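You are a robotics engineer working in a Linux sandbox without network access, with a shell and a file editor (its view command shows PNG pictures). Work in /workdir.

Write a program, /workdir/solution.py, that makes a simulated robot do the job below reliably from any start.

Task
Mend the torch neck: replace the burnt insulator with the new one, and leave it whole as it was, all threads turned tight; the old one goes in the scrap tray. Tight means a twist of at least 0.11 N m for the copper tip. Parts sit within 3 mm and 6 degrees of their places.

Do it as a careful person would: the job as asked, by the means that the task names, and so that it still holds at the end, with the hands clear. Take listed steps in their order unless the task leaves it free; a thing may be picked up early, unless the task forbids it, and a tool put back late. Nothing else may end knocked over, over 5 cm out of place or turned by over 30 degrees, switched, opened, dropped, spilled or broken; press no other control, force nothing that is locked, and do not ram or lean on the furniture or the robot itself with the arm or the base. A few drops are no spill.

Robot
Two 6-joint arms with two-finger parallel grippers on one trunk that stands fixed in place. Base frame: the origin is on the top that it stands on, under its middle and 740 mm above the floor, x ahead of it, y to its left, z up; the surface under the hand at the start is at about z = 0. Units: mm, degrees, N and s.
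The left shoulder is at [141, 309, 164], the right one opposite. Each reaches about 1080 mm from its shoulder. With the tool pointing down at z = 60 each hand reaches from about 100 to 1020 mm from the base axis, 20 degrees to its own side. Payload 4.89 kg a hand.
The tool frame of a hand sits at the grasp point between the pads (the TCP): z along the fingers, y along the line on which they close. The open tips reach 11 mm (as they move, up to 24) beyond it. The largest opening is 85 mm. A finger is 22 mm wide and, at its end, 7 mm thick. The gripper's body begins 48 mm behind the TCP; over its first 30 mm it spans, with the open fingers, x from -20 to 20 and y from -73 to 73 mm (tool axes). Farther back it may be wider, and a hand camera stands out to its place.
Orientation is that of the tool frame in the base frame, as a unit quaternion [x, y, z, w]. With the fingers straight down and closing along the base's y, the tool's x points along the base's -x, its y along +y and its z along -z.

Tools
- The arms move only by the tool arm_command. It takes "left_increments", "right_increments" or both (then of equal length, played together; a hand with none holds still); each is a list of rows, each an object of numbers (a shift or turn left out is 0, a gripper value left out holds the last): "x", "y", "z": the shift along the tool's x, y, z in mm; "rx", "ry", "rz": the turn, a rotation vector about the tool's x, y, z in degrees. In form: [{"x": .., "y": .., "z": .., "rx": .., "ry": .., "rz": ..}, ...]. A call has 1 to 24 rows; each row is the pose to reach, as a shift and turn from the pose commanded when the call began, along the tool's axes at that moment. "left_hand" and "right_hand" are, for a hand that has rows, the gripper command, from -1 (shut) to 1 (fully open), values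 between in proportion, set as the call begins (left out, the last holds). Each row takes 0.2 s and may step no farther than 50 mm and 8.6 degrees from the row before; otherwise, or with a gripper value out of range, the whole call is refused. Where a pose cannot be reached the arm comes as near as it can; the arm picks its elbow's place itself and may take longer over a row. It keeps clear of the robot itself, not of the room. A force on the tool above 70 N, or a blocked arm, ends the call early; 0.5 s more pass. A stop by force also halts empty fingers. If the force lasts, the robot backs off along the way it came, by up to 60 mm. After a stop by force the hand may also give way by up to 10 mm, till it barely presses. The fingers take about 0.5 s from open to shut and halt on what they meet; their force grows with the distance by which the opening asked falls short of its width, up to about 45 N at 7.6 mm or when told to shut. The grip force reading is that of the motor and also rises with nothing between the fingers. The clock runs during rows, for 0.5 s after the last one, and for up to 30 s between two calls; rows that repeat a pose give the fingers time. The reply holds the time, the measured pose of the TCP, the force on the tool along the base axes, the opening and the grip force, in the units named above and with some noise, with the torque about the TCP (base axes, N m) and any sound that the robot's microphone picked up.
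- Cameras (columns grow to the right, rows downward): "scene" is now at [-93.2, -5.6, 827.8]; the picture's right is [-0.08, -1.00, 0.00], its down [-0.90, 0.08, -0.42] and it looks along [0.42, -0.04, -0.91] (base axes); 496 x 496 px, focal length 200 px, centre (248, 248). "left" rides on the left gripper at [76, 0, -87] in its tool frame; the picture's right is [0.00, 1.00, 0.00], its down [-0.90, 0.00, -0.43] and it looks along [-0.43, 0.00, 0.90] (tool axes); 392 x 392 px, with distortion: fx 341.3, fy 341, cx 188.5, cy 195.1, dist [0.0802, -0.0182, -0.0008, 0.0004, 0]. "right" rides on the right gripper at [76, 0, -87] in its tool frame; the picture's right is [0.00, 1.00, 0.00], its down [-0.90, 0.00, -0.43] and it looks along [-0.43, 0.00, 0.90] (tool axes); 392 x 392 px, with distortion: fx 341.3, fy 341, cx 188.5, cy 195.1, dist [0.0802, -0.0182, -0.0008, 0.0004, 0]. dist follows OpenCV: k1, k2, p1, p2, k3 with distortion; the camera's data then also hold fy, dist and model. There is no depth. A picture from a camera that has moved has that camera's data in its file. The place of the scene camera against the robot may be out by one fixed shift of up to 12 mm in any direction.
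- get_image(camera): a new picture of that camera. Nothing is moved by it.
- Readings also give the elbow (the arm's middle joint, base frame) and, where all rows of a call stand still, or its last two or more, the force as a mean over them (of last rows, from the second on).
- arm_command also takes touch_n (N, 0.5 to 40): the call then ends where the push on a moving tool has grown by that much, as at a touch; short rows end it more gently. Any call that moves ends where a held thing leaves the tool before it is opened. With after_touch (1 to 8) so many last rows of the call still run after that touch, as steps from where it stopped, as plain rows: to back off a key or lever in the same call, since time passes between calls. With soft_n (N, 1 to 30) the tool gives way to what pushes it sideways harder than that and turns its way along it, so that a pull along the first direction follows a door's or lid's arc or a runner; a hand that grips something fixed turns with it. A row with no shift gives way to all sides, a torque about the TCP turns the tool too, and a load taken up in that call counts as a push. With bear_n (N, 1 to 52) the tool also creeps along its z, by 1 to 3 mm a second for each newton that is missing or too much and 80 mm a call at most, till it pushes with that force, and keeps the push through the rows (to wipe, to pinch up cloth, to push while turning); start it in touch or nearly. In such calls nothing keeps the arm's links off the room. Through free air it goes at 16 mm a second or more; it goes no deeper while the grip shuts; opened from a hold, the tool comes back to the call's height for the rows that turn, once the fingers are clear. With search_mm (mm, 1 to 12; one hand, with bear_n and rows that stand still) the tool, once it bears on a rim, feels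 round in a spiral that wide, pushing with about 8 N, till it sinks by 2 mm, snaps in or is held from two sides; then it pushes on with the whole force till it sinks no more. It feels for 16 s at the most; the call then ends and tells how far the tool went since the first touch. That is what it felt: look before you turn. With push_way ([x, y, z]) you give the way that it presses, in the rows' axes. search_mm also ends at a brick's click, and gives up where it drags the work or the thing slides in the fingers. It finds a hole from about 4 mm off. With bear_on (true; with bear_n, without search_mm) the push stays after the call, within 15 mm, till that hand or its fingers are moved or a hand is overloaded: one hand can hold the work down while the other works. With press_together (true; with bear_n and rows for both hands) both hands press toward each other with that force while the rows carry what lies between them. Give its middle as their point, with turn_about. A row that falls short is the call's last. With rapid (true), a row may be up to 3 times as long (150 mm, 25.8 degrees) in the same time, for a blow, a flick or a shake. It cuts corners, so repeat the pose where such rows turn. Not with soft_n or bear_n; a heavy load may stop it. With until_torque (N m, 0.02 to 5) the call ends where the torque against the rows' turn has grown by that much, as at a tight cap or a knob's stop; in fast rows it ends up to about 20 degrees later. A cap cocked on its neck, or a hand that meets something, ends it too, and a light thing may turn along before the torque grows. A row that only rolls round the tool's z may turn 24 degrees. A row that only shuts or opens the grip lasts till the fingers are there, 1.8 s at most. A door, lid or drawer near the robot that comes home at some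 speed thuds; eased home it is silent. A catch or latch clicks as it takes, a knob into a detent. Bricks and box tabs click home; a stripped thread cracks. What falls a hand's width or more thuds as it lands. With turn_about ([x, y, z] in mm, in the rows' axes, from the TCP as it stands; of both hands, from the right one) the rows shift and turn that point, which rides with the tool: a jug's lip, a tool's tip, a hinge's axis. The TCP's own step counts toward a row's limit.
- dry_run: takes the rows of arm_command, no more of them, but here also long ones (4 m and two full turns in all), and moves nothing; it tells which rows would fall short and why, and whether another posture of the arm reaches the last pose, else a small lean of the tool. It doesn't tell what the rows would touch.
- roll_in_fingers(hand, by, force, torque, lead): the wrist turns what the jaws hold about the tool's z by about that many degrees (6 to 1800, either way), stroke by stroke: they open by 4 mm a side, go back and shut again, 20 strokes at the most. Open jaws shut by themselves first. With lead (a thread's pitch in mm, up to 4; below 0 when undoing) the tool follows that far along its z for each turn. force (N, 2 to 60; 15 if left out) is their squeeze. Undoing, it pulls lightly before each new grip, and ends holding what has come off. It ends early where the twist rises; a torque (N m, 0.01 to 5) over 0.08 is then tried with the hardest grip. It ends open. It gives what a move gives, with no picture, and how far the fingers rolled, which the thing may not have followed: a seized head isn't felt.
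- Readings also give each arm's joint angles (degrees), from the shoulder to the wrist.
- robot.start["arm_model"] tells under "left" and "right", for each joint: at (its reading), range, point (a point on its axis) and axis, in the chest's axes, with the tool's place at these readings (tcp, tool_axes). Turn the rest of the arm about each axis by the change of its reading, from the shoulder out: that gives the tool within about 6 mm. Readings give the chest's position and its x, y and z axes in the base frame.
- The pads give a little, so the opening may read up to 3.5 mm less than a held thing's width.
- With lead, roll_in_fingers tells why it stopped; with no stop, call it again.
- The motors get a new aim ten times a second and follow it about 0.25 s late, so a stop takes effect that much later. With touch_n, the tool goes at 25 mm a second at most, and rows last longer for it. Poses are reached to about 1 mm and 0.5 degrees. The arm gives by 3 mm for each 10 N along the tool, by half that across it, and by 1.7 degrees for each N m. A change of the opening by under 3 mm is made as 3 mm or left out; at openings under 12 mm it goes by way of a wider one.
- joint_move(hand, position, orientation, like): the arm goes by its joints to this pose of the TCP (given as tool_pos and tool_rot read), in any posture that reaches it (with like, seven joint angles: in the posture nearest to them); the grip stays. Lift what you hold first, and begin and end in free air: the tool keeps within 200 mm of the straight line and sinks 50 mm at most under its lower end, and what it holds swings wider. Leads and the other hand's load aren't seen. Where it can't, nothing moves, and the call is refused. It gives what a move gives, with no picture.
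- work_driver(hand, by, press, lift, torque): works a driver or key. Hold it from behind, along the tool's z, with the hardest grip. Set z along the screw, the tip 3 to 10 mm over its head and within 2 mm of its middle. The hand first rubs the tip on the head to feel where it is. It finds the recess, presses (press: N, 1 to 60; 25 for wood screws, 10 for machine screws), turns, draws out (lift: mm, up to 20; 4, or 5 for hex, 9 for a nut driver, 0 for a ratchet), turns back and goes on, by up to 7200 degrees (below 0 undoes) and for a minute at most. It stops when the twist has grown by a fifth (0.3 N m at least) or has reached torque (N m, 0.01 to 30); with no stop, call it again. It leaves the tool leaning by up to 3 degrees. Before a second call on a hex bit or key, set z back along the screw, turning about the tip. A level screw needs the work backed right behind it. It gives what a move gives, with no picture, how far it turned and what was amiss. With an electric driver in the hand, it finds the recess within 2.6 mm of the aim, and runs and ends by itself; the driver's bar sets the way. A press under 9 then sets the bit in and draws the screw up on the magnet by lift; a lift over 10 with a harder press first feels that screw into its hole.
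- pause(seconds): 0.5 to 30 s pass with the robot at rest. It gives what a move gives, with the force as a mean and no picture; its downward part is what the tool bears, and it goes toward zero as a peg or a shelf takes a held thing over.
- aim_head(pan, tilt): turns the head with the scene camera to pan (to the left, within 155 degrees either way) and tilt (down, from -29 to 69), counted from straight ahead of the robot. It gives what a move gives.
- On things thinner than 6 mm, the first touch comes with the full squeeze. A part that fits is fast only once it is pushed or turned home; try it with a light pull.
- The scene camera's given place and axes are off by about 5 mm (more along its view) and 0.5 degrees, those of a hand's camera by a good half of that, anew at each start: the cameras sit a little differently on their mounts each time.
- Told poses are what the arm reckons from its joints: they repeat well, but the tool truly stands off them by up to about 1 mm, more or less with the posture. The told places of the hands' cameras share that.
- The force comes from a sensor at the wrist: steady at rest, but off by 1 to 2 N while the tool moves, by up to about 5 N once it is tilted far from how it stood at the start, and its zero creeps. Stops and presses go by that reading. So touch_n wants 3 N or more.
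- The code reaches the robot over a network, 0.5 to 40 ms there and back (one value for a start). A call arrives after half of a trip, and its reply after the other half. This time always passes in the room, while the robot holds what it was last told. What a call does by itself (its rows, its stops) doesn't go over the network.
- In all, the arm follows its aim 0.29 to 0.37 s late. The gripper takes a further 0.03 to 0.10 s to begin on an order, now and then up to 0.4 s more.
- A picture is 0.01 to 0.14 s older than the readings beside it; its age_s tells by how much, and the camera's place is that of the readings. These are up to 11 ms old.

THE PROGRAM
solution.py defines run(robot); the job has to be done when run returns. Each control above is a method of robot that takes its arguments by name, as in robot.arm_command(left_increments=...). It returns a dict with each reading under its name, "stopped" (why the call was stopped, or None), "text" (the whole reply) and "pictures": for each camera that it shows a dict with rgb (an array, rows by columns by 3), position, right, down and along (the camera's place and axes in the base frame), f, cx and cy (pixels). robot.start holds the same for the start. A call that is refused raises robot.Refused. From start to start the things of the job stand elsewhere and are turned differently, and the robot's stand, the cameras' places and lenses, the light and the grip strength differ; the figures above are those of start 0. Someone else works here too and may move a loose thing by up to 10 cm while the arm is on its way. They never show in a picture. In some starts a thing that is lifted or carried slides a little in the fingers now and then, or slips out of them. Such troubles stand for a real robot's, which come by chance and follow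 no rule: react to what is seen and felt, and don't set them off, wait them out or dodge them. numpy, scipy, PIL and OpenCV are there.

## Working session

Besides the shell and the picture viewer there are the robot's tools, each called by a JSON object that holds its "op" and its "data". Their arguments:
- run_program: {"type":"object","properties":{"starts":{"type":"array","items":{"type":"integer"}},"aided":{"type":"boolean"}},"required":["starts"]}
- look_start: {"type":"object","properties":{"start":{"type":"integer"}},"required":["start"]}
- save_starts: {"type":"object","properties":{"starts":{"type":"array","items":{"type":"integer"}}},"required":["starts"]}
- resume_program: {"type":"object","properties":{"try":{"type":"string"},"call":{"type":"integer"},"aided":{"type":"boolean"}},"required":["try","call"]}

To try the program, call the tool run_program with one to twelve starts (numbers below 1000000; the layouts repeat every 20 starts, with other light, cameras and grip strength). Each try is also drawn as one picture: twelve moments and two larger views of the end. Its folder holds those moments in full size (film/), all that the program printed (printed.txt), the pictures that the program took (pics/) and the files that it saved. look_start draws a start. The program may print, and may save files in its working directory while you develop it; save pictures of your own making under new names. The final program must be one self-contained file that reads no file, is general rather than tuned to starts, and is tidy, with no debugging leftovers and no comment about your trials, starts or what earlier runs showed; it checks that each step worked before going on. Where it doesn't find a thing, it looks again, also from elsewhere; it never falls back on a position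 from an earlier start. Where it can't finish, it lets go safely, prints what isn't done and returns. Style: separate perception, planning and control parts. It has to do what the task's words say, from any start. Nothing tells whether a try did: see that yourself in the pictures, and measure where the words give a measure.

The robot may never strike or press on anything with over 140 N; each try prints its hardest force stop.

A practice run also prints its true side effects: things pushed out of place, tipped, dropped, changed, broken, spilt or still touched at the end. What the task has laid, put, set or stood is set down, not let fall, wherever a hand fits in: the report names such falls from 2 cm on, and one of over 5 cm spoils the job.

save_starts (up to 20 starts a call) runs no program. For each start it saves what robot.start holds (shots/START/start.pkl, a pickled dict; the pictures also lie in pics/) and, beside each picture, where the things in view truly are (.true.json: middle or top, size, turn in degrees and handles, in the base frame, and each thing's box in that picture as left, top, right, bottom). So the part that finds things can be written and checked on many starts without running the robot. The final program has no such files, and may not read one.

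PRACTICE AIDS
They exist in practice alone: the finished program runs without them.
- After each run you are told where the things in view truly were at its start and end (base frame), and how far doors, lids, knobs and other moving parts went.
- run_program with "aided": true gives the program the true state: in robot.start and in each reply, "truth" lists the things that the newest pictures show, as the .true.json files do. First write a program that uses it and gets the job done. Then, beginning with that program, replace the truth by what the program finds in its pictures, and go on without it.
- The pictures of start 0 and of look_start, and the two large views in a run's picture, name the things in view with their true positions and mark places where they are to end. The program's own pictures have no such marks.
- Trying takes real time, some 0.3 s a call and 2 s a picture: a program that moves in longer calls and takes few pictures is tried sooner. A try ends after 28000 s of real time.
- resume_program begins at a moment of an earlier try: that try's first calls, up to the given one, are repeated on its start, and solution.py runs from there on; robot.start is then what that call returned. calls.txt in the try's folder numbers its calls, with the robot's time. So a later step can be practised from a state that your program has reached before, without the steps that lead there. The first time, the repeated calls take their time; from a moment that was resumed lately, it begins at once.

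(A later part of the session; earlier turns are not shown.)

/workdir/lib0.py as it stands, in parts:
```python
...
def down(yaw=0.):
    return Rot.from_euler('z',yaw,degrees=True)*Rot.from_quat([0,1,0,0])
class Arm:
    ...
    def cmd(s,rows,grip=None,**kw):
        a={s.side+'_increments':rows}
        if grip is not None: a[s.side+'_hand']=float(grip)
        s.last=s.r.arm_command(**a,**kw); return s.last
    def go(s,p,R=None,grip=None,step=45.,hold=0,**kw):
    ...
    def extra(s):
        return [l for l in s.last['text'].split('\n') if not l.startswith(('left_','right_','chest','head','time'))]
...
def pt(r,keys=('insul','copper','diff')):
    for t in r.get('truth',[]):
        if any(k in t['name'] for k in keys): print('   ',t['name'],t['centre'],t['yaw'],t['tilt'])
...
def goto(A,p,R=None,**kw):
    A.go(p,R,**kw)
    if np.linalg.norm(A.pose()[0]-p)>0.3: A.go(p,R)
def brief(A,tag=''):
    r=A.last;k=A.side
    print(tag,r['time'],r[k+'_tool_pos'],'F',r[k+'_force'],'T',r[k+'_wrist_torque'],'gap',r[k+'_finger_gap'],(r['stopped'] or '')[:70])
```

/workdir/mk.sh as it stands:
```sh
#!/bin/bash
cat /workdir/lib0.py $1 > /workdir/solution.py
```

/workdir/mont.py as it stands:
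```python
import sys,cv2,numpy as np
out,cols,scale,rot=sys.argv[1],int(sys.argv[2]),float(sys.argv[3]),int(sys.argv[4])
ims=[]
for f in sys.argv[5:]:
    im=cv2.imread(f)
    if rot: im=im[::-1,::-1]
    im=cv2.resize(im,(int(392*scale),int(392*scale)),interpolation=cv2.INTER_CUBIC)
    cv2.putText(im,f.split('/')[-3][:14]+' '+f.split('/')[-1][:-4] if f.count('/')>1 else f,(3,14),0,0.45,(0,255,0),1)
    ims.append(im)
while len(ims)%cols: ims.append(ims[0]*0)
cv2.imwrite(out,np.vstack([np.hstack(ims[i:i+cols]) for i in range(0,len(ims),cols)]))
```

```bash
cd /workdir; cat runs/007_start6/printed.txt | cut -c1-400; P=runs/007_start6/pics; python3 mont.py my/a.png 4 1.25 1 $(ls $P/*_right.png $P/*_left.png | sort| tail -n +2)
```

```text
 251.6 [207.1, -16.3, 26.2] F [0.2, -0.4, 0.8] T [0.04, 0.01, 0.03] gap 38.9 
grip 253.0 [207.1, -16.3, 26.2] F [-0.2, -0.4, 0.9] T [0.04, -0.04, 0.02] gap 22.1 
over 257.6 [305.3, 95.3, 138.1] F [-0.2, 0.6, 0.1] T [-0.07, -0.05, 0.01] gap 22.1 
dx 0 259.6 [304.7, 95.3, 125.5] F [-0.2, -0.5, 0.4] T [0.04, -0.03, 0.01] gap 22.1 
over 262.1 [306.0, 95.2, 137.5] F [-0.1, -0.1, 0.3] T [0.01, -0.02, 0.0] gap 22.1 
dx 0.7 264.0 [305.2, 95.4, 126.0] F [0.3, 0.8, 0.3] T [-0.1, 0.03, 0.02] gap 22.1 
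over 266.5 [306.1, 95.1, 138.6] F [0.0, -0.2, -0.1] T [0.03, -0.01, 0.01] gap 22.1 
dx 1.4 268.4 [305.6, 95.0, 130.8] F [-0.4, 0.0, 0.2] T [-0.01, 0.03, 0.0] gap 22.1 stopped in row 7 (right hand): the force on the tool changed by as muc
over 270.9 [306.6, 95.0, 137.9] F [0.4, -0.1, 0.2] T [0.01, 0.03, -0.02] gap 22.1 
dx 2.1 272.2 [306.5, 95.2, 133.5] F [-1.2, -0.1, 0.8] T [0.05, -0.08, 0.0] gap 22.1 stopped in row 4 (right hand): the force on the tool changed by as muc
home 277.3 [304.8, 95.2, 100.1] F [-0.2, 0.1, 1.7] T [-0.01, -0.02, 0.01] gap 22.1 stopped in row 9 (right hand): the force on the tool changed by as muc
open 278.7 [304.8, 95.2, 100.1] F [-0.3, 0.2, 1.1] T [-0.03, -0.03, 0.02] gap 34.3 
    new insulator [305.0, 95.0, 82.0] -6.0 0
    gas diffuser [200.0, 95.0, 9.0] -75.0 0
    copper tip [330.0, 399.0, 235.0] -147.0 0
    copper nozzle [230.0, 210.0, 35.0] -90.0 0
    burnt insulator [382.0, -56.0, 12.0] -90.0 0
grip 284.6 [200.4, 95.2, 26.3] F [0.0, 0.4, 0.8] T [-0.04, -0.03, 0.02] gap 18.5 
rim 290.1 [307.1, 95.1, 134.0] F [-0.6, 0.4, 0.7] T [-0.06, -0.06, 0.02] gap 18.5 stopped in row 4 (right hand): the force on the tool changed by as muc
search 294.4 [306.0, 94.8, 116.5] F [-0.3, -0.4, 0.4] T [0.04, -0.05, 0.01] gap 18.5 stopped in row 2 (right hand): it sank and bears again, or is held fro
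["right joints allow a turn about the tool's z of: [120.0, -220.0]", 'the right tool went since the first touch: [-0.9, -0.4, -17.3]', 'stopped in row 2 (right hand): it sank and bears again, or is held from two sides; the commanded pose is now the measured one']
open 296.7 [306.0, 94.9, 117.2] F [-0.5, -0.6, 0.3] T [0.08, -0.08, 0.01] gap 34.3 
    new insulator [305.0, 95.0, 82.0] -6.0 0
    gas diffuser [305.0, 95.0, 99.0] -75.0 0
    copper tip [330.0, 399.0, 235.0] -147.0 0
    copper nozzle [230.0, 210.0, 35.0] -90.0 0
    burnt insulator [382.0, -56.0, 12.0] -90.0 0
111.54758286476135
    copper tip [306.0, 95.0, 136.0] -147.0 0
touch 305.9 [304.8, 95.0, 143.3] F [-0.1, -0.3, 1.3] T [0.05, 0.03, 0.0] gap 14.9 stopped in row 7 (left hand): the force on the tool changed by as much
    copper tip [305.0, 95.0, 127.0] -147.0 0
roll 367.7 [305.2, 94.9, 138.4] F [-0.1, 0.2, 0.3] T [-0.02, -0.03, 0.01] gap 22.4 
['fingers rolled: 1080.0', 'strokes: 7']
    copper tip [305.0, 95.0, 124.0] -147.0 0
roll 431.9 [304.8, 94.6, 136.2] F [0.0, 0.2, 0.3] T [0.0, 0.01, 0.01] gap 22.1 the twist at the wrist rose to the torque asked for
['fingers rolled: 767.0', 'strokes: 7', 'stopped: the twist at the wrist rose to the torque asked for']
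    copper tip [305.0, 95.0, 121.0] 153.0 0
332.9623692035675
```

```bash
cd /workdir; tail -2 runs/007_start6/calls.txt; cat > e6.py <<'EOF'
import time
def tz(robot,n=6):
    v=[robot.get_image(camera='left')['left_wrist_torque'][2] if 0 else robot.pause(seconds=0.5)['left_wrist_torque'][2] for _ in range(n)]
    return v
def run(robot):
    t0=time.time()
    L=Arm(robot,'left')
    L.go([305,95,134.5]); brief(L,'start'); print(L.last['left_joint angles'])
    print(tz(robot))
    print([robot.pause(seconds=2)['left_wrist_torque'][2] for _ in range(3)])
    L.cmd([{}]*3,grip=-1); brief(L,'grip')
    for i in range(12):
        L.cmd([{'rz':1.5 if i<6 else 3}]*3); brief(L,'turn'); print('   ',L.last['left_joint angles'][-1],tz(robot,2),L.extra()[1:])
        if i%3==2: pt(robot.get_image(camera='left'),['tip'])
    L.cmd([{}]*3,grip=-0.3); brief(L,'open')
    L.go([305,95,200]); L.go([230,210,200],down(0),grip=0.1); goto(L,[230,210,44]); L.cmd([{}]*3,grip=-1); brief(L,'grip')
    L.go([230,210,200]);L.go([305,95,200]); goto(L,[305,95,190]); L.go([305,95,150],touch_n=4,step=5); brief(L,'on')
    for i in range(19):
        L.cmd([{'z':2}]*3); brief(L,'push'); 
        if L.extra()[1:]: print(L.extra()[1:])
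        if L.last['left_force'][2]>25: break
    L.cmd([{'z':-3}]*2)
    L.cmd([{}]*3,grip=0.2); L.go([305,95,200]); pt(robot.get_image(camera='left'))
    print(time.time()-t0)
EOF
./mk.sh e6.py
```

```text
159 431.9 s roll_in_fingers
160 431.9 s get_image
```

{"op": "resume_program", "data": {"try": "runs/007_start6", "call": 160, "aided": true}}

```text
start 6: the program ran to its end; ended at 529 s after 85 calls; force stops 0; side effects: none; picture: runs/008_start6/film.png
truly, at the start (base frame, mm): new insulator middle [207.0, -16.0, 8.0], turned -5.0 degrees; copper nozzle middle [305.0, 95.0, 109.0], turned -90.0 degrees; neck scrap top [381.0, -56.0, 4.0], turned 37.0 degrees; leaflet middle [528.0, 324.0, 133.0], turned -82.0 degrees; ball valve lever middle [526.0, -349.0, 48.0], turned to 0.0 degrees (shut 90.0, open 0.0); scrap tray middle [381.0, -56.0, 14.0], turned 37.0 degrees; ball valve middle [520.0, -335.0, 22.0], turned -65.0 degrees
truly, at the end (base frame, mm): copper tip middle [305.0, 95.0, 121.0], turned 149.0 degrees; copper nozzle middle [305.0, 95.0, 109.0], turned -90.0 degrees; burnt insulator middle [382.0, -56.0, 12.0], turned -90.0 degrees; neck scrap top [381.0, -56.0, 4.0], turned 37.0 degrees; scrap tray middle [381.0, -56.0, 14.0], turned 37.0 degrees; ball valve lever middle [526.0, -349.0, 48.0], turned to 0.0 degrees (shut 90.0, open 0.0); ball valve middle [520.0, -335.0, 22.0], turned -65.0 degrees; leaflet middle [528.0, 324.0, 133.0], turned -82.0 degrees
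truly, parts that move: ball valve lever turns from 90 (shut) to 0 (open) degrees: 0 at the start, 0 to 0 on the way, 0 at the end
95.0, 134.1] F [-0.1, -0.4, 1.1] T [0.13, -0.09, 0.06] gap 14.9 
    16.3 [-0.03, 0.08] []
    copper tip [305.0, 95.0, 121.0] 150.0 0
turn 478.1 [305.3, 94.8, 134.1] F [0.1, -0.7, 0.9] T [0.0, -0.03, 0.1] gap 14.9 
    13.4 [0.11, 0.08] []
turn 481.4 [305.3, 94.9, 134.1] F [-0.1, -0.3, 0.7] T [0.1, -0.16, 0.11] gap 14.9 
    10.4 [0.15, 0.02] []
turn 484.6 [305.4, 94.9, 134.1] F [-0.4, 0.1, 1.1] T [-0.05, -0.06, 0.19] gap 14.9 
    7.5 [0.11, 0.09] []
    copper tip [305.0, 95.0, 121.0] 149.0 0
open 488.1 [305.4, 94.8, 134.1] F [-0.4, 0.3, 0.8] T [-0.04, -0.05, 0.0] gap 30.0 
grip 494.3 [230.3, 210.3, 43.9] F [-0.1, 0.4, 1.1] T [-0.06, 0.02, -0.02] gap 28.1 
on 501.3 [305.1, 94.6, 149.6] F [-0.3, 0.9, -0.5] T [-0.11, -0.07, 0.0] gap 28.1 
push 502.5 [305.0, 94.9, 147.4] F [0.2, 0.3, -0.3] T [-0.04, 0.02, 0.01] gap 28.1 
push 503.8 [304.8, 95.0, 146.0] F [0.3, 0.1, -0.3] T [-0.01, 0.02, -0.01] gap 28.1 
push 505.0 [305.0, 94.9, 143.9] F [0.1, 0.1, -0.4] T [-0.02, 0.02, 0.0] gap 28.1 
push 506.3 [305.0, 94.9, 141.2] F [-0.3, 0.3, -0.6] T [-0.04, -0.06, 0.01] gap 28.1 
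push 507.5 [304.9, 94.9, 140.0] F [0.2, 0.7, -0.6] T [-0.09, 0.01, 0.0] gap 28.1 
push 508.7 [305.3, 94.9, 138.6] F [-0.1, 0.8, 2.3] T [-0.04, -0.03, 0.01] gap 28.1 
push 510.0 [305.3, 94.9, 137.3] F [-0.7, 0.8, 4.5] T [0.01, -0.01, 0.01] gap 28.1 
push 511.2 [305.3, 94.8, 134.8] F [-0.3, 0.7, 2.5] T [-0.07, -0.07, 0.0] gap 28.1 
push 512.5 [305.2, 95.0, 132.9] F [-0.3, 0.5, 2.7] T [-0.04, -0.05, 0.01] gap 28.1 
push 513.7 [305.3, 94.7, 131.4] F [-0.7, 1.1, 5.8] T [-0.08, 0.02, 0.01] gap 28.1 
push 515.0 [305.5, 94.7, 130.4] F [-1.2, 1.2, 7.9] T [0.02, 0.06, 0.0] gap 28.1 
push 516.2 [305.6, 94.8, 129.9] F [-2.2, 1.7, 11.3] T [0.03, 0.06, 0.01] gap 28.1 
push 517.4 [305.3, 95.1, 126.5] F [-1.8, 1.7, 7.8] T [-0.06, -0.01, 0.01] gap 28.1 
push 518.7 [305.5, 94.8, 124.5] F [-2.2, 0.9, 8.8] T [0.04, -0.1, 0.02] gap 28.1 
push 519.9 [305.5, 94.9, 122.1] F [-1.8, 1.2, 8.6] T [0.06, 0.04, 0.01] gap 28.1 
push 521.2 [305.4, 94.7, 120.9] F [-2.1, 1.8, 9.0] T [0.03, 0.06, 0.0] gap 28.1 
push 522.4 [305.3, 95.0, 118.5] F [-2.5, 2.1, 8.7] T [0.02, 0.06, 0.0] gap 28.1 
['heard: snap']
push 523.6 [305.3, 94.9, 117.6] F [-3.0, 2.6, 10.6] T [-0.01, 0.04, 0.01] gap 28.1 
push 524.9 [305.3, 94.9, 117.6] F [-4.2, 4.1, 17.8] T [-0.05, 0.11, 0.02] gap 28.1 
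    copper tip [305.0, 95.0, 121.0] 149.0 0
    copper nozzle [305.0, 95.0, 109.0] -90.0 0
    burnt insulator [382.0, -56.0, 12.0] -90.0 0
186.47963309288025
```

```bash
cd /workdir; cat runs/008_start6/printed.txt | cut -c1-300
```

```text
start 432.7 [304.9, 94.8, 134.1] F [0.2, -0.3, 0.8] T [0.05, 0.03, 0.02] gap 22.1 
[34.1, -6.0, 0.0, 128.3, 121.8, 90.4, 34.3]
[0.01, 0.01, 0.01, 0.01, 0.0, 0.0]
[0.01, 0.01, 0.01]
grip 447.7 [304.9, 94.8, 134.2] F [0.4, -0.3, 0.8] T [0.14, -0.01, -0.03] gap 14.9 
turn 448.9 [304.9, 94.9, 134.2] F [0.5, -0.1, 0.7] T [0.01, 0.06, 0.14] gap 14.9 
    33.0 [0.09, 0.09] []
turn 452.1 [305.0, 94.9, 134.2] F [-0.3, 0.0, 0.6] T [0.07, -0.13, 0.07] gap 14.9 
    31.4 [0.03, 0.01] []
turn 455.4 [305.0, 94.9, 134.2] F [-1.4, 0.7, 1.4] T [-0.21, -0.11, 0.11] gap 14.9 
    30.0 [0.1, 0.12] []
    copper tip [305.0, 95.0, 121.0] 151.0 0
turn 458.6 [305.0, 95.0, 134.1] F [-0.4, 0.3, 1.0] T [-0.04, -0.1, 0.07] gap 14.9 
    28.5 [0.06, 0.09] []
turn 461.9 [305.0, 95.0, 134.1] F [0.2, 0.7, 0.5] T [-0.09, -0.02, 0.13] gap 14.9 
    27.0 [0.1, 0.01] []
turn 465.1 [305.1, 95.0, 134.1] F [-0.3, 0.7, 1.2] T [-0.04, -0.08, 0.11] gap 14.9 
    25.5 [0.02, -0.04] []
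    copper tip [305.0, 95.0, 121.0] 150.0 0
turn 468.4 [305.1, 95.0, 134.1] F [-0.2, 0.2, 1.9] T [0.08, -0.05, 0.05] gap 14.9 
    22.5 [-0.02, -0.08] []
turn 471.6 [305.1, 95.0, 134.1] F [0.2, -0.3, 0.8] T [-0.01, -0.04, 0.07] gap 14.9 
    19.3 [0.09, -0.07] []
turn 474.9 [305.1, 95.0, 134.1] F [-0.1, -0.4, 1.1] T [0.13, -0.09, 0.06] gap 14.9 
    16.3 [-0.03, 0.08] []
    copper tip [305.0, 95.0, 121.0] 150.0 0
turn 478.1 [305.3, 94.8, 134.1] F [0.1, -0.7, 0.9] T [0.0, -0.03, 0.1] gap 14.9 
    13.4 [0.11, 0.08] []
turn 481.4 [305.3, 94.9, 134.1] F [-0.1, -0.3, 0.7] T [0.1, -0.16, 0.11] gap 14.9 
    10.4 [0.15, 0.02] []
turn 484.6 [305.4, 94.9, 134.1] F [-0.4, 0.1, 1.1] T [-0.05, -0.06, 0.19] gap 14.9 
    7.5 [0.11, 0.09] []
    copper tip [305.0, 95.0, 121.0] 149.0 0
open 488.1 [305.4, 94.8, 134.1] F [-0.4, 0.3, 0.8] T [-0.04, -0.05, 0.0] gap 30.0 
grip 494.3 [230.3, 210.3, 43.9] F [-0.1, 0.4, 1.1] T [-0.06, 0.02, -0.02] gap 28.1 
on 501.3 [305.1, 94.6, 149.6] F [-0.3, 0.9, -0.5] T [-0.11, -0.07, 0.0] gap 28.1 
push 502.5 [305.0, 94.9, 147.4] F [0.2, 0.3, -0.3] T [-0.04, 0.02, 0.01] gap 28.1 
push 503.8 [304.8, 95.0, 146.0] F [0.3, 0.1, -0.3] T [-0.01, 0.02, -0.01] gap 28.1 
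push 505.0 [305.0, 94.9, 143.9] F [0.1, 0.1, -0.4] T [-0.02, 0.02, 0.0] gap 28.1 
push 506.3 [305.0, 94.9, 141.2] F [-0.3, 0.3, -0.6] T [-0.04, -0.06, 0.01] gap 28.1 
push 507.5 [304.9, 94.9, 140.0] F [0.2, 0.7, -0.6] T [-0.09, 0.01, 0.0] gap 28.1 
push 508.7 [305.3, 94.9, 138.6] F [-0.1, 0.8, 2.3] T [-0.04, -0.03, 0.01] gap 28.1 
push 510.0 [305.3, 94.9, 137.3] F [-0.7, 0.8, 4.5] T [0.01, -0.01, 0.01] gap 28.1 
push 511.2 [305.3, 94.8, 134.8] F [-0.3, 0.7, 2.5] T [-0.07, -0.07, 0.0] gap 28.1 
push 512.5 [305.2, 95.0, 132.9] F [-0.3, 0.5, 2.7] T [-0.04, -0.05, 0.01] gap 28.1 
push 513.7 [305.3, 94.7, 131.4] F [-0.7, 1.1, 5.8] T [-0.08, 0.02, 0.01] gap 28.1 
push 515.0 [305.5, 94.7, 130.4] F [-1.2, 1.2, 7.9] T [0.02, 0.06, 0.0] gap 28.1 
push 516.2 [305.6, 94.8, 129.9] F [-2.2, 1.7, 11.3] T [0.03, 0.06, 0.01] gap 28.1 
push 517.4 [305.3, 95.1, 126.5] F [-1.8, 1.7, 7.8] T [-0.06, -0.01, 0.01] gap 28.1 
push 518.7 [305.5, 94.8, 124.5] F [-2.2, 0.9, 8.8] T [0.04, -0.1, 0.02] gap 28.1 
push 519.9 [305.5, 94.9, 122.1] F [-1.8, 1.2, 8.6] T [0.06, 0.04, 0.01] gap 28.1 
push 521.2 [305.4, 94.7, 120.9] F [-2.1, 1.8, 9.0] T [0.03, 0.06, 0.0] gap 28.1 
push 522.4 [305.3, 95.0, 118.5] F [-2.5, 2.1, 8.7] T [0.02, 0.06, 0.0] gap 28.1 
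['heard: snap']
push 523.6 [305.3, 94.9, 117.6] F [-3.0, 2.6, 10.6] T [-0.01, 0.04, 0.01] gap 28.1 
push 524.9 [305.3, 94.9, 117.6] F [-4.2, 4.1, 17.8] T [-0.05, 0.11, 0.02] gap 28.1 
    copper tip [305.0, 95.0, 121.0] 149.0 0
    copper nozzle [305.0, 95.0, 109.0] -90.0 0
    burnt insulator [382.0, -56.0, 12.0] -90.0 0
186.47963309288025
```

```bash
cd /workdir; cat > e7.py <<'EOF'
import time
def yaw(robot):
    r=robot.get_image(camera='left')
    return [(t['centre'][2],t['yaw']) for t in r['truth'] if 'tip' in t['name']]
def run(robot):
    t0=time.time()
    L=Arm(robot,'left')
    L.go([305,95,133]); brief(L,'start')
    L.cmd([{}]*3,grip=-1); brief(L,'grip')
    for tq in (0.12,0.16,0.2,0.25,0.32):
        L.cmd([{'rz':3.*(i+1)} for i in range(8)],until_torque=tq); brief(L,'turn %s'%tq); print('   ',L.last['left_joint angles'][-1],yaw(robot),L.extra()[1:])
    L.cmd([{}]*3,grip=-0.4); L.go([305,95,133],down(0))
    for tq in (0.25,0.5):
        L.last=robot.roll_in_fingers(hand='left',by=120,lead=1.25,force=45,torque=tq); brief(L,'roll'); print(L.extra(),yaw(robot))
    L.go([305,95,133],down(0))
    L.cmd([{}]*3,grip=-1); brief(L,'grip')
    for i in range(8):
        L.cmd([{'rz':-1.5}]); brief(L,'undo'); print('   ',L.last['left_joint angles'][-1],yaw(robot),L.extra()[1:])
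    print(time.time()-t0)
EOF
./mk.sh e7.py
```

```text
(no output)
```

{"op": "resume_program", "data": {"try": "runs/007_start6", "call": 160, "aided": true}}

```text
start 6: the program ran to its end; ended at 481 s after 36 calls; force stops 0; side effects: neck tip is still touched; picture: runs/009_start6/film.png
truly, at the start (base frame, mm): new insulator middle [207.0, -16.0, 8.0], turned -5.0 degrees; copper nozzle middle [305.0, 95.0, 109.0], turned -90.0 degrees; neck scrap top [381.0, -56.0, 4.0], turned 37.0 degrees; leaflet middle [528.0, 324.0, 133.0], turned -82.0 degrees; ball valve lever middle [526.0, -349.0, 48.0], turned to 0.0 degrees (shut 90.0, open 0.0); scrap tray middle [381.0, -56.0, 14.0], turned 37.0 degrees; ball valve middle [520.0, -335.0, 22.0], turned -65.0 degrees
truly, at the end (base frame, mm): new insulator middle [305.0, 95.0, 82.0], turned -6.0 degrees; gas diffuser middle [305.0, 95.0, 99.0], turned -75.0 degrees; copper tip middle [305.0, 95.0, 121.0], turned 154.0 degrees; copper nozzle middle [230.0, 210.0, 35.0], turned -90.0 degrees; burnt insulator middle [382.0, -56.0, 12.0], turned -90.0 degrees; neck scrap top [381.0, -56.0, 4.0], turned 37.0 degrees; scrap tray middle [381.0, -56.0, 14.0], turned 37.0 degrees; ball valve lever middle [526.0, -349.0, 48.0], turned to 0.0 degrees (shut 90.0, open 0.0); ball valve middle [520.0, -335.0, 22.0], turned -65.0 degrees; leaflet middle [528.0, 324.0, 133.0], turned -82.0 degrees
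truly, parts that move: ball valve lever turns from 90 (shut) to 0 (open) degrees: 0 at the start, 0 to 0 on the way, 0 at the end
hand): the torque grew by the amount asked; the commanded pose is now the measured one']
turn 0.16 435.9 [304.7, 94.9, 133.1] F [-0.3, 0.4, 0.6] T [-0.06, -0.01, -0.14] gap 14.9 stopped in row 2 (left hand): the torque grew by the amount asked; the
    33.1 [(121.0, 153.0)] ['stopped in row 2 (left hand): the torque grew by the amount asked; the commanded pose is now the measured one']
turn 0.2 436.8 [304.7, 94.9, 133.1] F [-0.3, 0.3, 0.6] T [-0.03, -0.03, -0.16] gap 14.9 stopped in row 3 (left hand): the torque grew by the amount asked; the
    32.1 [(121.0, 153.0)] ['stopped in row 3 (left hand): the torque grew by the amount asked; the commanded pose is now the measured one']
turn 0.25 439.4 [304.8, 95.1, 133.1] F [-0.1, 0.4, 0.7] T [-0.06, -0.01, -0.13] gap 14.9 stopped in row 7 (left hand): the torque grew by the amount asked; the
    14.1 [(121.0, 152.0)] ['stopped in row 7 (left hand): the torque grew by the amount asked; the commanded pose is now the measured one']
turn 0.32 442.4 [304.9, 95.1, 133.0] F [-0.8, -0.1, 0.9] T [0.0, -0.08, 0.22] gap 14.9 
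    -9.0 [(121.0, 151.0)] []
roll 458.9 [305.0, 95.0, 132.9] F [0.0, 0.3, 0.7] T [-0.04, -0.02, -0.01] gap 23.1 the twist at the wrist rose to the torque asked for
['fingers rolled: 19.0', 'strokes: 2', 'stopped: the twist at the wrist rose to the torque asked for'] [(121.0, 151.0)]
roll 468.1 [305.4, 95.3, 132.8] F [-0.3, 0.3, 1.2] T [-0.03, -0.04, 0.0] gap 22.4 
['fingers rolled: 120.0', 'strokes: 2'] [(121.0, 149.0)]
grip 473.8 [304.5, 95.2, 132.4] F [0.0, 1.9, 0.6] T [0.05, -0.06, -0.09] gap 14.9 
undo 474.6 [304.5, 95.2, 132.4] F [-0.4, 0.8, 0.8] T [0.07, -0.12, -0.12] gap 14.9 
    34.9 [(121.0, 150.0)] []
undo 475.4 [304.5, 95.2, 132.4] F [0.2, 0.6, 1.4] T [-0.01, 0.05, -0.11] gap 14.9 
    36.3 [(121.0, 150.0)] []
undo 476.3 [304.5, 95.2, 132.4] F [0.8, -0.6, 0.6] T [0.1, 0.08, -0.2] gap 14.9 
    37.6 [(121.0, 150.0)] []
undo 477.1 [304.4, 95.1, 132.4] F [0.2, 0.5, 1.0] T [-0.06, 0.02, -0.21] gap 14.9 
    39.3 [(121.0, 151.0)] []
undo 478.0 [304.4, 95.1, 132.3] F [0.0, 0.2, 1.6] T [-0.11, 0.06, -0.11] gap 14.9 
    40.7 [(121.0, 151.0)] []
undo 478.9 [304.4, 95.1, 132.3] F [-0.3, 0.1, 0.7] T [0.02, -0.06, -0.23] gap 14.9 
    42.4 [(121.0, 152.0)] []
undo 479.7 [304.4, 95.1, 132.3] F [-0.1, 0.1, 0.6] T [-0.04, 0.02, -0.16] gap 14.9 
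    43.7 [(121.0, 152.0)] []
undo 480.5 [304.4, 95.1, 132.3] F [-0.3, -0.5, 0.9] T [0.09, -0.03, -0.24] gap 14.9 
    45.2 [(121.0, 154.0)] []
88.32111763954163
```

```bash
cd /workdir; cat runs/009_start6/printed.txt | cut -c1-300
```

```text
start 432.7 [304.7, 94.7, 133.0] F [-0.6, -0.2, 1.2] T [0.04, -0.07, 0.0] gap 22.1 
grip 434.2 [304.7, 94.7, 133.1] F [-0.3, -0.1, 1.3] T [-0.13, -0.01, 0.02] gap 14.9 
turn 0.12 435.0 [304.7, 94.8, 133.1] F [0.0, 0.5, 0.8] T [-0.05, -0.01, -0.15] gap 14.9 stopped in row 2 (left hand): the torque grew by the amount asked; the
    33.7 [(121.0, 153.0)] ['stopped in row 2 (left hand): the torque grew by the amount asked; the commanded pose is now the measured one']
turn 0.16 435.9 [304.7, 94.9, 133.1] F [-0.3, 0.4, 0.6] T [-0.06, -0.01, -0.14] gap 14.9 stopped in row 2 (left hand): the torque grew by the amount asked; the
    33.1 [(121.0, 153.0)] ['stopped in row 2 (left hand): the torque grew by the amount asked; the commanded pose is now the measured one']
turn 0.2 436.8 [304.7, 94.9, 133.1] F [-0.3, 0.3, 0.6] T [-0.03, -0.03, -0.16] gap 14.9 stopped in row 3 (left hand): the torque grew by the amount asked; the
    32.1 [(121.0, 153.0)] ['stopped in row 3 (left hand): the torque grew by the amount asked; the commanded pose is now the measured one']
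turn 0.25 439.4 [304.8, 95.1, 133.1] F [-0.1, 0.4, 0.7] T [-0.06, -0.01, -0.13] gap 14.9 stopped in row 7 (left hand): the torque grew by the amount asked; the
    14.1 [(121.0, 152.0)] ['stopped in row 7 (left hand): the torque grew by the amount asked; the commanded pose is now the measured one']
turn 0.32 442.4 [304.9, 95.1, 133.0] F [-0.8, -0.1, 0.9] T [0.0, -0.08, 0.22] gap 14.9 
    -9.0 [(121.0, 151.0)] []
roll 458.9 [305.0, 95.0, 132.9] F [0.0, 0.3, 0.7] T [-0.04, -0.02, -0.01] gap 23.1 the twist at the wrist rose to the torque asked for
['fingers rolled: 19.0', 'strokes: 2', 'stopped: the twist at the wrist rose to the torque asked for'] [(121.0, 151.0)]
roll 468.1 [305.4, 95.3, 132.8] F [-0.3, 0.3, 1.2] T [-0.03, -0.04, 0.0] gap 22.4 
['fingers rolled: 120.0', 'strokes: 2'] [(121.0, 149.0)]
grip 473.8 [304.5, 95.2, 132.4] F [0.0, 1.9, 0.6] T [0.05, -0.06, -0.09] gap 14.9 
undo 474.6 [304.5, 95.2, 132.4] F [-0.4, 0.8, 0.8] T [0.07, -0.12, -0.12] gap 14.9 
    34.9 [(121.0, 150.0)] []
undo 475.4 [304.5, 95.2, 132.4] F [0.2, 0.6, 1.4] T [-0.01, 0.05, -0.11] gap 14.9 
    36.3 [(121.0, 150.0)] []
undo 476.3 [304.5, 95.2, 132.4] F [0.8, -0.6, 0.6] T [0.1, 0.08, -0.2] gap 14.9 
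    37.6 [(121.0, 150.0)] []
undo 477.1 [304.4, 95.1, 132.4] F [0.2, 0.5, 1.0] T [-0.06, 0.02, -0.21] gap 14.9 
    39.3 [(121.0, 151.0)] []
undo 478.0 [304.4, 95.1, 132.3] F [0.0, 0.2, 1.6] T [-0.11, 0.06, -0.11] gap 14.9 
    40.7 [(121.0, 151.0)] []
undo 478.9 [304.4, 95.1, 132.3] F [-0.3, 0.1, 0.7] T [0.02, -0.06, -0.23] gap 14.9 
    42.4 [(121.0, 152.0)] []
undo 479.7 [304.4, 95.1, 132.3] F [-0.1, 0.1, 0.6] T [-0.04, 0.02, -0.16] gap 14.9 
    43.7 [(121.0, 152.0)] []
undo 480.5 [304.4, 95.1, 132.3] F [-0.3, -0.5, 0.9] T [0.09, -0.03, -0.24] gap 14.9 
    45.2 [(121.0, 154.0)] []
88.32111763954163
```

```bash
cd /workdir; cat > e8.py <<'EOF'
import time
def yaw(robot):
    r=robot.get_image(camera='left')
    return [(t['centre'][2],t['yaw']) for t in r['truth'] if 'tip' in t['name']], r['left_wrist_torque'][2]
def tz(robot,n=3,s=0.5):
    return [robot.pause(seconds=s)['left_wrist_torque'][2] for _ in range(n)]
def run(robot):
    t0=time.time()
    L=Arm(robot,'left')
    L.go([305,95,133]); brief(L,'start')
    L.cmd([{}]*3,grip=-1); brief(L,'grip')
    print('idle',tz(robot,4),tz(robot,3,2))
    try:
        t1=time.time(); print([robot.aim_head(pan=3.7,tilt=68.1)['left_wrist_torque'][2] for _ in range(3)],robot.aim_head(pan=3.7,tilt=68.1)['time'],time.time()-t1)
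        t1=time.time(); d=robot.dry_run(left_increments=[{'z':-1}]); print(d,time.time()-t1)
    except Exception as e: print(e)
    for i in range(9):
        L.cmd([{'rz':-2}]); print('undo',L.last['left_joint angles'][-1],L.last['left_wrist_torque'][2],tz(robot,2),yaw(robot),L.extra()[1:])
    for i in range(14):
        L.cmd([{'rz':2}]); print('do',L.last['left_joint angles'][-1],L.last['left_wrist_torque'][2],tz(robot,2),yaw(robot),L.extra()[1:])
    print(time.time()-t0)
EOF
./mk.sh e8.py
```

```text
(no output)
```

{"op": "resume_program", "data": {"try": "runs/007_start6", "call": 160, "aided": true}}

```text
start 6: the program crashed; ended at 453 s after 18 calls; force stops 0; side effects: neck tip is still touched; picture: runs/010_start6/film.png
truly, at the start (base frame, mm): new insulator middle [207.0, -16.0, 8.0], turned -5.0 degrees; copper nozzle middle [305.0, 95.0, 109.0], turned -90.0 degrees; neck scrap top [381.0, -56.0, 4.0], turned 37.0 degrees; leaflet middle [528.0, 324.0, 133.0], turned -82.0 degrees; ball valve lever middle [526.0, -349.0, 48.0], turned to 0.0 degrees (shut 90.0, open 0.0); scrap tray middle [381.0, -56.0, 14.0], turned 37.0 degrees; ball valve middle [520.0, -335.0, 22.0], turned -65.0 degrees
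truly, at the end (base frame, mm): new insulator middle [305.0, 95.0, 82.0], turned -5.0 degrees; gas diffuser middle [305.0, 95.0, 99.0], turned -75.0 degrees; copper tip middle [305.0, 95.0, 121.0], turned 153.0 degrees; copper nozzle middle [230.0, 210.0, 35.0], turned -90.0 degrees; burnt insulator middle [382.0, -56.0, 12.0], turned -90.0 degrees; neck scrap top [381.0, -56.0, 4.0], turned 37.0 degrees; scrap tray middle [381.0, -56.0, 14.0], turned 37.0 degrees; ball valve lever middle [526.0, -349.0, 48.0], turned to 0.0 degrees (shut 90.0, open 0.0); ball valve middle [520.0, -335.0, 22.0], turned -65.0 degrees; leaflet middle [528.0, 324.0, 133.0], turned -82.0 degrees
truly, parts that move: ball valve lever turns from 90 (shut) to 0 (open) degrees: 0 at the start, 0 to 0 on the way, 0 at the end
1, 1.3] T [-0.13, -0.01, 0.02] gap 14.9 
idle [0.07, 0.07, 0.11, 0.11] [0.1, 0.01, -0.01]
[0.02, 0.04, 0.08] 449.7 7.240461826324463
{'stopped': None, 'text': 'every row is in reach', 'every row is in reach': '', 'truth': [{'name': 'new insulator', 'centre': [305.0, 95.0, 82.0], 'size': [22.0, 22.0, 16.0], 'yaw': -6.0, 'tilt': 0, 'foot_top_z': [74.0, 90.0]}, {'name': 'gas diffuser', 'centre': [305.0, 95.0, 99.0], 'size': [19.0, 19.0, 18.0], 'yaw': -75.0, 'tilt': 0, 'foot_top_z': [90.0, 108.0]}, {'name': 'copper tip', 'centre': [305.0, 95.0, 121.0], 'size': [15.0, 15.0, 40.0], 'yaw': 153.0, 'tilt': 0, 'foot_top_z': [101.0, 141.0]}, {'name': 'copper nozzle', 'centre': [230.0, 210.0, 35.0], 'size': [28.0, 28.0, 70.0], 'yaw': -90.0, 'tilt': 0, 'foot_top_z': [0.0, 70.0]}, {'name': 'burnt insulator', 'centre': [382.0, -56.0, 12.0], 'size': [22.0, 22.0, 16.0], 'yaw': -90.0, 'tilt': 0, 'foot_top_z': [4.0, 20.0]}, {'name': 'neck scrap', 'top': [381.0, -56.0, 4.0], 'size': [124.0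, 94.0], 'yaw': 37.0}, {'name': 'scrap tray', 'centre': [381.0, -56.0, 14.0], 'size': [130.0, 100.0, 28.0], 'yaw': 37.0, 'tilt': 0, 'foot_top_z': [0.0, 28.0]}, {'name': 'ball valve lever', 'centre': [526.0, -349.0, 48.0], 'handles': [[533.0, -362.0, 51.0]], 'moves': 'turns', 'axis': [0.0, 0.0, -1.0], 'pivot': [520.0, -335.0, 45.0], 'now': 0.0, 'shut_open': [90.0, 0.0]}, {'name': 'ball valve', 'centre': [520.0, -335.0, 22.0], 'size': [85.0, 34.0, 44.0], 'yaw': -65.0, 'tilt': 0, 'foot_top_z': [0.0, 45.0]}, {'name': 'leaflet', 'centre': [528.0, 324.0, 133.0], 'size': [420.0, 193.0, 265.0], 'yaw': -82.0, 'tilt': 0, 'foot_top_z': [0.0, 265.0]}], 'pictures': {}} 0.1306777000427246
Traceback (most recent call last):
  File "solution.py", line 75, in run
    L.cmd([{'rz':-2}]); print('undo',L.last['left_joint angles'][-1],L.last['left_wrist_torque'][2],tz(robot,2),yaw(robot),L.extra()[1:])
                                                                                                                ~~~^^^^^^^
  File "solution.py", line 61, in yaw
    return [(t['centre'][2],t['yaw']) for t in r['truth'] if 'tip' in t['name']], r['left_wrist_torque'][2]
                                                                                  ~^^^^^^^^^^^^^^^^^^^^^
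KeyError: 'left_wrist_torque'
```

```bash
cd /workdir; cat runs/010_start6/printed.txt | cut -c1-600
```

```text
start 432.7 [304.7, 94.7, 133.0] F [-0.6, -0.2, 1.2] T [0.04, -0.07, 0.0] gap 22.1 
grip 434.2 [304.7, 94.7, 133.1] F [-0.3, -0.1, 1.3] T [-0.13, -0.01, 0.02] gap 14.9 
idle [0.07, 0.07, 0.11, 0.11] [0.1, 0.01, -0.01]
[0.02, 0.04, 0.08] 449.7 7.240461826324463
{'stopped': None, 'text': 'every row is in reach', 'every row is in reach': '', 'truth': [{'name': 'new insulator', 'centre': [305.0, 95.0, 82.0], 'size': [22.0, 22.0, 16.0], 'yaw': -6.0, 'tilt': 0, 'foot_top_z': [74.0, 90.0]}, {'name': 'gas diffuser', 'centre': [305.0, 95.0, 99.0], 'size': [19.0, 19.0, 18.0], 'yaw': -75.0, 'tilt': 0, 'foot_top_z': [90.0, 108.0]}, {'name': 'copper tip', 'centre': [305.0, 95.0, 121.0], 'size': [15.0, 15.0, 40.0], 'yaw': 153.0, 'tilt': 0, 'foot_top_z': [101.0, 141.0]}, {'name': 'copper nozzle', 'centre': [230.0, 210.0, 35.0], 'size': [28.0, 28.0, 70.0], 'yaw': -
Traceback (most recent call last):
  File "solution.py", line 75, in run
    L.cmd([{'rz':-2}]); print('undo',L.last['left_joint angles'][-1],L.last['left_wrist_torque'][2],tz(robot,2),yaw(robot),L.extra()[1:])
                                                                                                                ~~~^^^^^^^
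  File "solution.py", line 61, in yaw
    return [(t['centre'][2],t['yaw']) for t in r['truth'] if 'tip' in t['name']], r['left_wrist_torque'][2]
                                                                                  ~^^^^^^^^^^^^^^^^^^^^^
KeyError: 'left_wrist_torque'
```

```bash
cd /workdir; cat > e8.py <<'EOF'
import time
def yaw(robot):
    r=robot.get_image(camera='left')
    return [(t['centre'][2],t['yaw']) for t in r['truth'] if 'tip' in t['name']]
def tz(robot,n=3,s=0.5):
    return [robot.pause(seconds=s)['left_wrist_torque'][2] for _ in range(n)]
def run(robot):
    t0=time.time()
    L=Arm(robot,'left')
    L.go([305,95,133]); brief(L,'start')
    L.cmd([{}]*3,grip=-1); brief(L,'grip')
    for i in range(9):
        L.cmd([{'rz':-2}]); print('undo',L.last['left_joint angles'][-1],L.last['left_wrist_torque'][2],tz(robot,3),yaw(robot),L.extra()[1:])
    for i in range(14):
        L.cmd([{'rz':2}]); print('do',L.last['left_joint angles'][-1],L.last['left_wrist_torque'][2],tz(robot,3),yaw(robot),L.extra()[1:])
    for g in (-0.78,-0.72):
        L.cmd([{}]*3,grip=-0.4); L.cmd([{}]*3,grip=g); print('grip',L.last['left_gripper_force'],tz(robot,5))
        L.cmd([{'rz':4},{'rz':8}]); print('grip',L.last['left_gripper_force'],tz(robot,6),yaw(robot))
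    print(time.time()-t0)
EOF
./mk.sh e8.py
```

```text
(no output)
```

{"op": "resume_program", "data": {"try": "runs/007_start6", "call": 160, "aided": true}}

```text
start 6: the program ran to its end; ended at 553 s after 147 calls; force stops 0; side effects: neck tip is still touched; picture: runs/011_start6/film.png
truly, at the start (base frame, mm): new insulator middle [207.0, -16.0, 8.0], turned -5.0 degrees; copper nozzle middle [305.0, 95.0, 109.0], turned -90.0 degrees; neck scrap top [381.0, -56.0, 4.0], turned 37.0 degrees; leaflet middle [528.0, 324.0, 133.0], turned -82.0 degrees; ball valve lever middle [526.0, -349.0, 48.0], turned to 0.0 degrees (shut 90.0, open 0.0); scrap tray middle [381.0, -56.0, 14.0], turned 37.0 degrees; ball valve middle [520.0, -335.0, 22.0], turned -65.0 degrees
truly, at the end (base frame, mm): new insulator middle [305.0, 95.0, 82.0], turned -6.0 degrees; gas diffuser middle [305.0, 95.0, 99.0], turned -76.0 degrees; copper tip middle [305.0, 95.0, 121.0], turned 151.0 degrees; copper nozzle middle [230.0, 210.0, 35.0], turned -90.0 degrees; burnt insulator middle [382.0, -56.0, 12.0], turned -90.0 degrees; neck scrap top [381.0, -56.0, 4.0], turned 37.0 degrees; scrap tray middle [381.0, -56.0, 14.0], turned 37.0 degrees; ball valve lever middle [526.0, -349.0, 48.0], turned to 0.0 degrees (shut 90.0, open 0.0); ball valve middle [520.0, -335.0, 22.0], turned -65.0 degrees; leaflet middle [528.0, 324.0, 133.0], turned -82.0 degrees
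truly, parts that move: ball valve lever turns from 90 (shut) to 0 (open) degrees: 0 at the start, 0 to 0 on the way, 0 at the end
start 432.7 [304.7, 94.7, 133.0] F [-0.6, -0.2, 1.2] T [0.04, -0.07, 0.0] gap 22.1 
grip 434.2 [304.7, 94.7, 133.1] F [-0.3, -0.1, 1.3] T [-0.13, -0.01, 0.02] gap 14.9 
undo 35.8 -0.13 [0.0, 0.05, 0.08] [(121.0, 153.0)] []
undo 37.7 -0.12 [0.03, 0.05, 0.05] [(121.0, 153.0)] []
undo 39.9 -0.16 [-0.06, 0.01, 0.03] [(121.0, 154.0)] []
undo 41.4 -0.18 [-0.07, -0.08, -0.04] [(121.0, 154.0)] []
undo 43.5 -0.16 [-0.01, 0.03, -0.05] [(121.0, 155.0)] []
undo 45.7 -0.15 [-0.04, 0.02, -0.03] [(121.0, 157.0)] []
undo 47.7 -0.09 [-0.04, -0.05, -0.05] [(121.0, 159.0)] []
undo 49.9 -0.09 [-0.03, 0.0, -0.01] [(121.0, 161.0)] []
undo 52.0 -0.09 [0.01, -0.02, 0.02] [(121.0, 163.0)] []
do 50.4 0.09 [0.04, 0.02, 0.03] [(121.0, 161.0)] []
do 48.4 0.13 [0.05, 0.01, 0.07] [(121.0, 160.0)] []
do 46.4 0.15 [0.05, 0.0, 0.04] [(121.0, 158.0)] []
do 44.4 0.19 [0.06, 0.01, 0.11] [(121.0, 157.0)] []
do 42.5 0.19 [0.06, 0.03, 0.11] [(121.0, 157.0)] []
do 40.4 0.13 [0.07, 0.08, 0.02] [(121.0, 155.0)] []
do 38.4 0.22 [0.05, 0.03, 0.03] [(121.0, 154.0)] []
do 36.5 0.25 [0.13, 0.07, 0.08] [(121.0, 154.0)] []
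do 34.5 0.26 [0.13, 0.09, 0.09] [(121.0, 153.0)] []
do 32.5 0.21 [0.12, 0.1, 0.1] [(121.0, 152.0)] []
do 30.5 0.19 [0.05, 0.1, 0.16] [(121.0, 152.0)] []
do 28.5 0.15 [0.02, -0.01, 0.01] [(121.0, 152.0)] []
do 26.5 0.17 [0.04, -0.01, 0.05] [(121.0, 151.0)] []
do 24.4 0.13 [0.1, 0.05, 0.04] [(121.0, 151.0)] []
grip 36.3 [-0.02, -0.02, -0.01, 0.0, -0.02]
grip 36.1 [0.05, 0.04, 0.03, 0.05, -0.04, -0.05] [(121.0, 151.0)]
grip 16.5 [-0.02, 0.0, -0.01, -0.01, -0.01]
grip 16.0 [0.02, 0.02, -0.01, -0.01, 0.01, 0.01] [(121.0, 151.0)]
244.31286787986755
```

```bash
cd /workdir; cat runs/011_start6/printed.txt | cut -c1-600
```

```text
start 432.7 [304.7, 94.7, 133.0] F [-0.6, -0.2, 1.2] T [0.04, -0.07, 0.0] gap 22.1 
grip 434.2 [304.7, 94.7, 133.1] F [-0.3, -0.1, 1.3] T [-0.13, -0.01, 0.02] gap 14.9 
undo 35.8 -0.13 [0.0, 0.05, 0.08] [(121.0, 153.0)] []
undo 37.7 -0.12 [0.03, 0.05, 0.05] [(121.0, 153.0)] []
undo 39.9 -0.16 [-0.06, 0.01, 0.03] [(121.0, 154.0)] []
undo 41.4 -0.18 [-0.07, -0.08, -0.04] [(121.0, 154.0)] []
undo 43.5 -0.16 [-0.01, 0.03, -0.05] [(121.0, 155.0)] []
undo 45.7 -0.15 [-0.04, 0.02, -0.03] [(121.0, 157.0)] []
undo 47.7 -0.09 [-0.04, -0.05, -0.05] [(121.0, 159.0)] []
undo 49.9 -0.09 [-0.03, 0.0, -0.01] [(121.0, 161.0)] []
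undo 52.0 -0.09 [0.01, -0.02, 0.02] [(121.0, 163.0)] []
do 50.4 0.09 [0.04, 0.02, 0.03] [(121.0, 161.0)] []
do 48.4 0.13 [0.05, 0.01, 0.07] [(121.0, 160.0)] []
do 46.4 0.15 [0.05, 0.0, 0.04] [(121.0, 158.0)] []
do 44.4 0.19 [0.06, 0.01, 0.11] [(121.0, 157.0)] []
do 42.5 0.19 [0.06, 0.03, 0.11] [(121.0, 157.0)] []
do 40.4 0.13 [0.07, 0.08, 0.02] [(121.0, 155.0)] []
do 38.4 0.22 [0.05, 0.03, 0.03] [(121.0, 154.0)] []
do 36.5 0.25 [0.13, 0.07, 0.08] [(121.0, 154.0)] []
do 34.5 0.26 [0.13, 0.09, 0.09] [(121.0, 153.0)] []
do 32.5 0.21 [0.12, 0.1, 0.1] [(121.0, 152.0)] []
do 30.5 0.19 [0.05, 0.1, 0.16] [(121.0, 152.0)] []
do 28.5 0.15 [0.02, -0.01, 0.01] [(121.0, 152.0)] []
do 26.5 0.17 [0.04, -0.01, 0.05] [(121.0, 151.0)] []
do 24.4 0.13 [0.1, 0.05, 0.04] [(121.0, 151.0)] []
grip 36.3 [-0.02, -0.02, -0.01, 0.0, -0.02]
grip 36.1 [0.05, 0.04, 0.03, 0.05, -0.04, -0.05] [(121.0, 151.0)]
grip 16.5 [-0.02, 0.0, -0.01, -0.01, -0.01]
grip 16.0 [0.02, 0.02, -0.01, -0.01, 0.01, 0.01] [(121.0, 151.0)]
244.31286787986755
```

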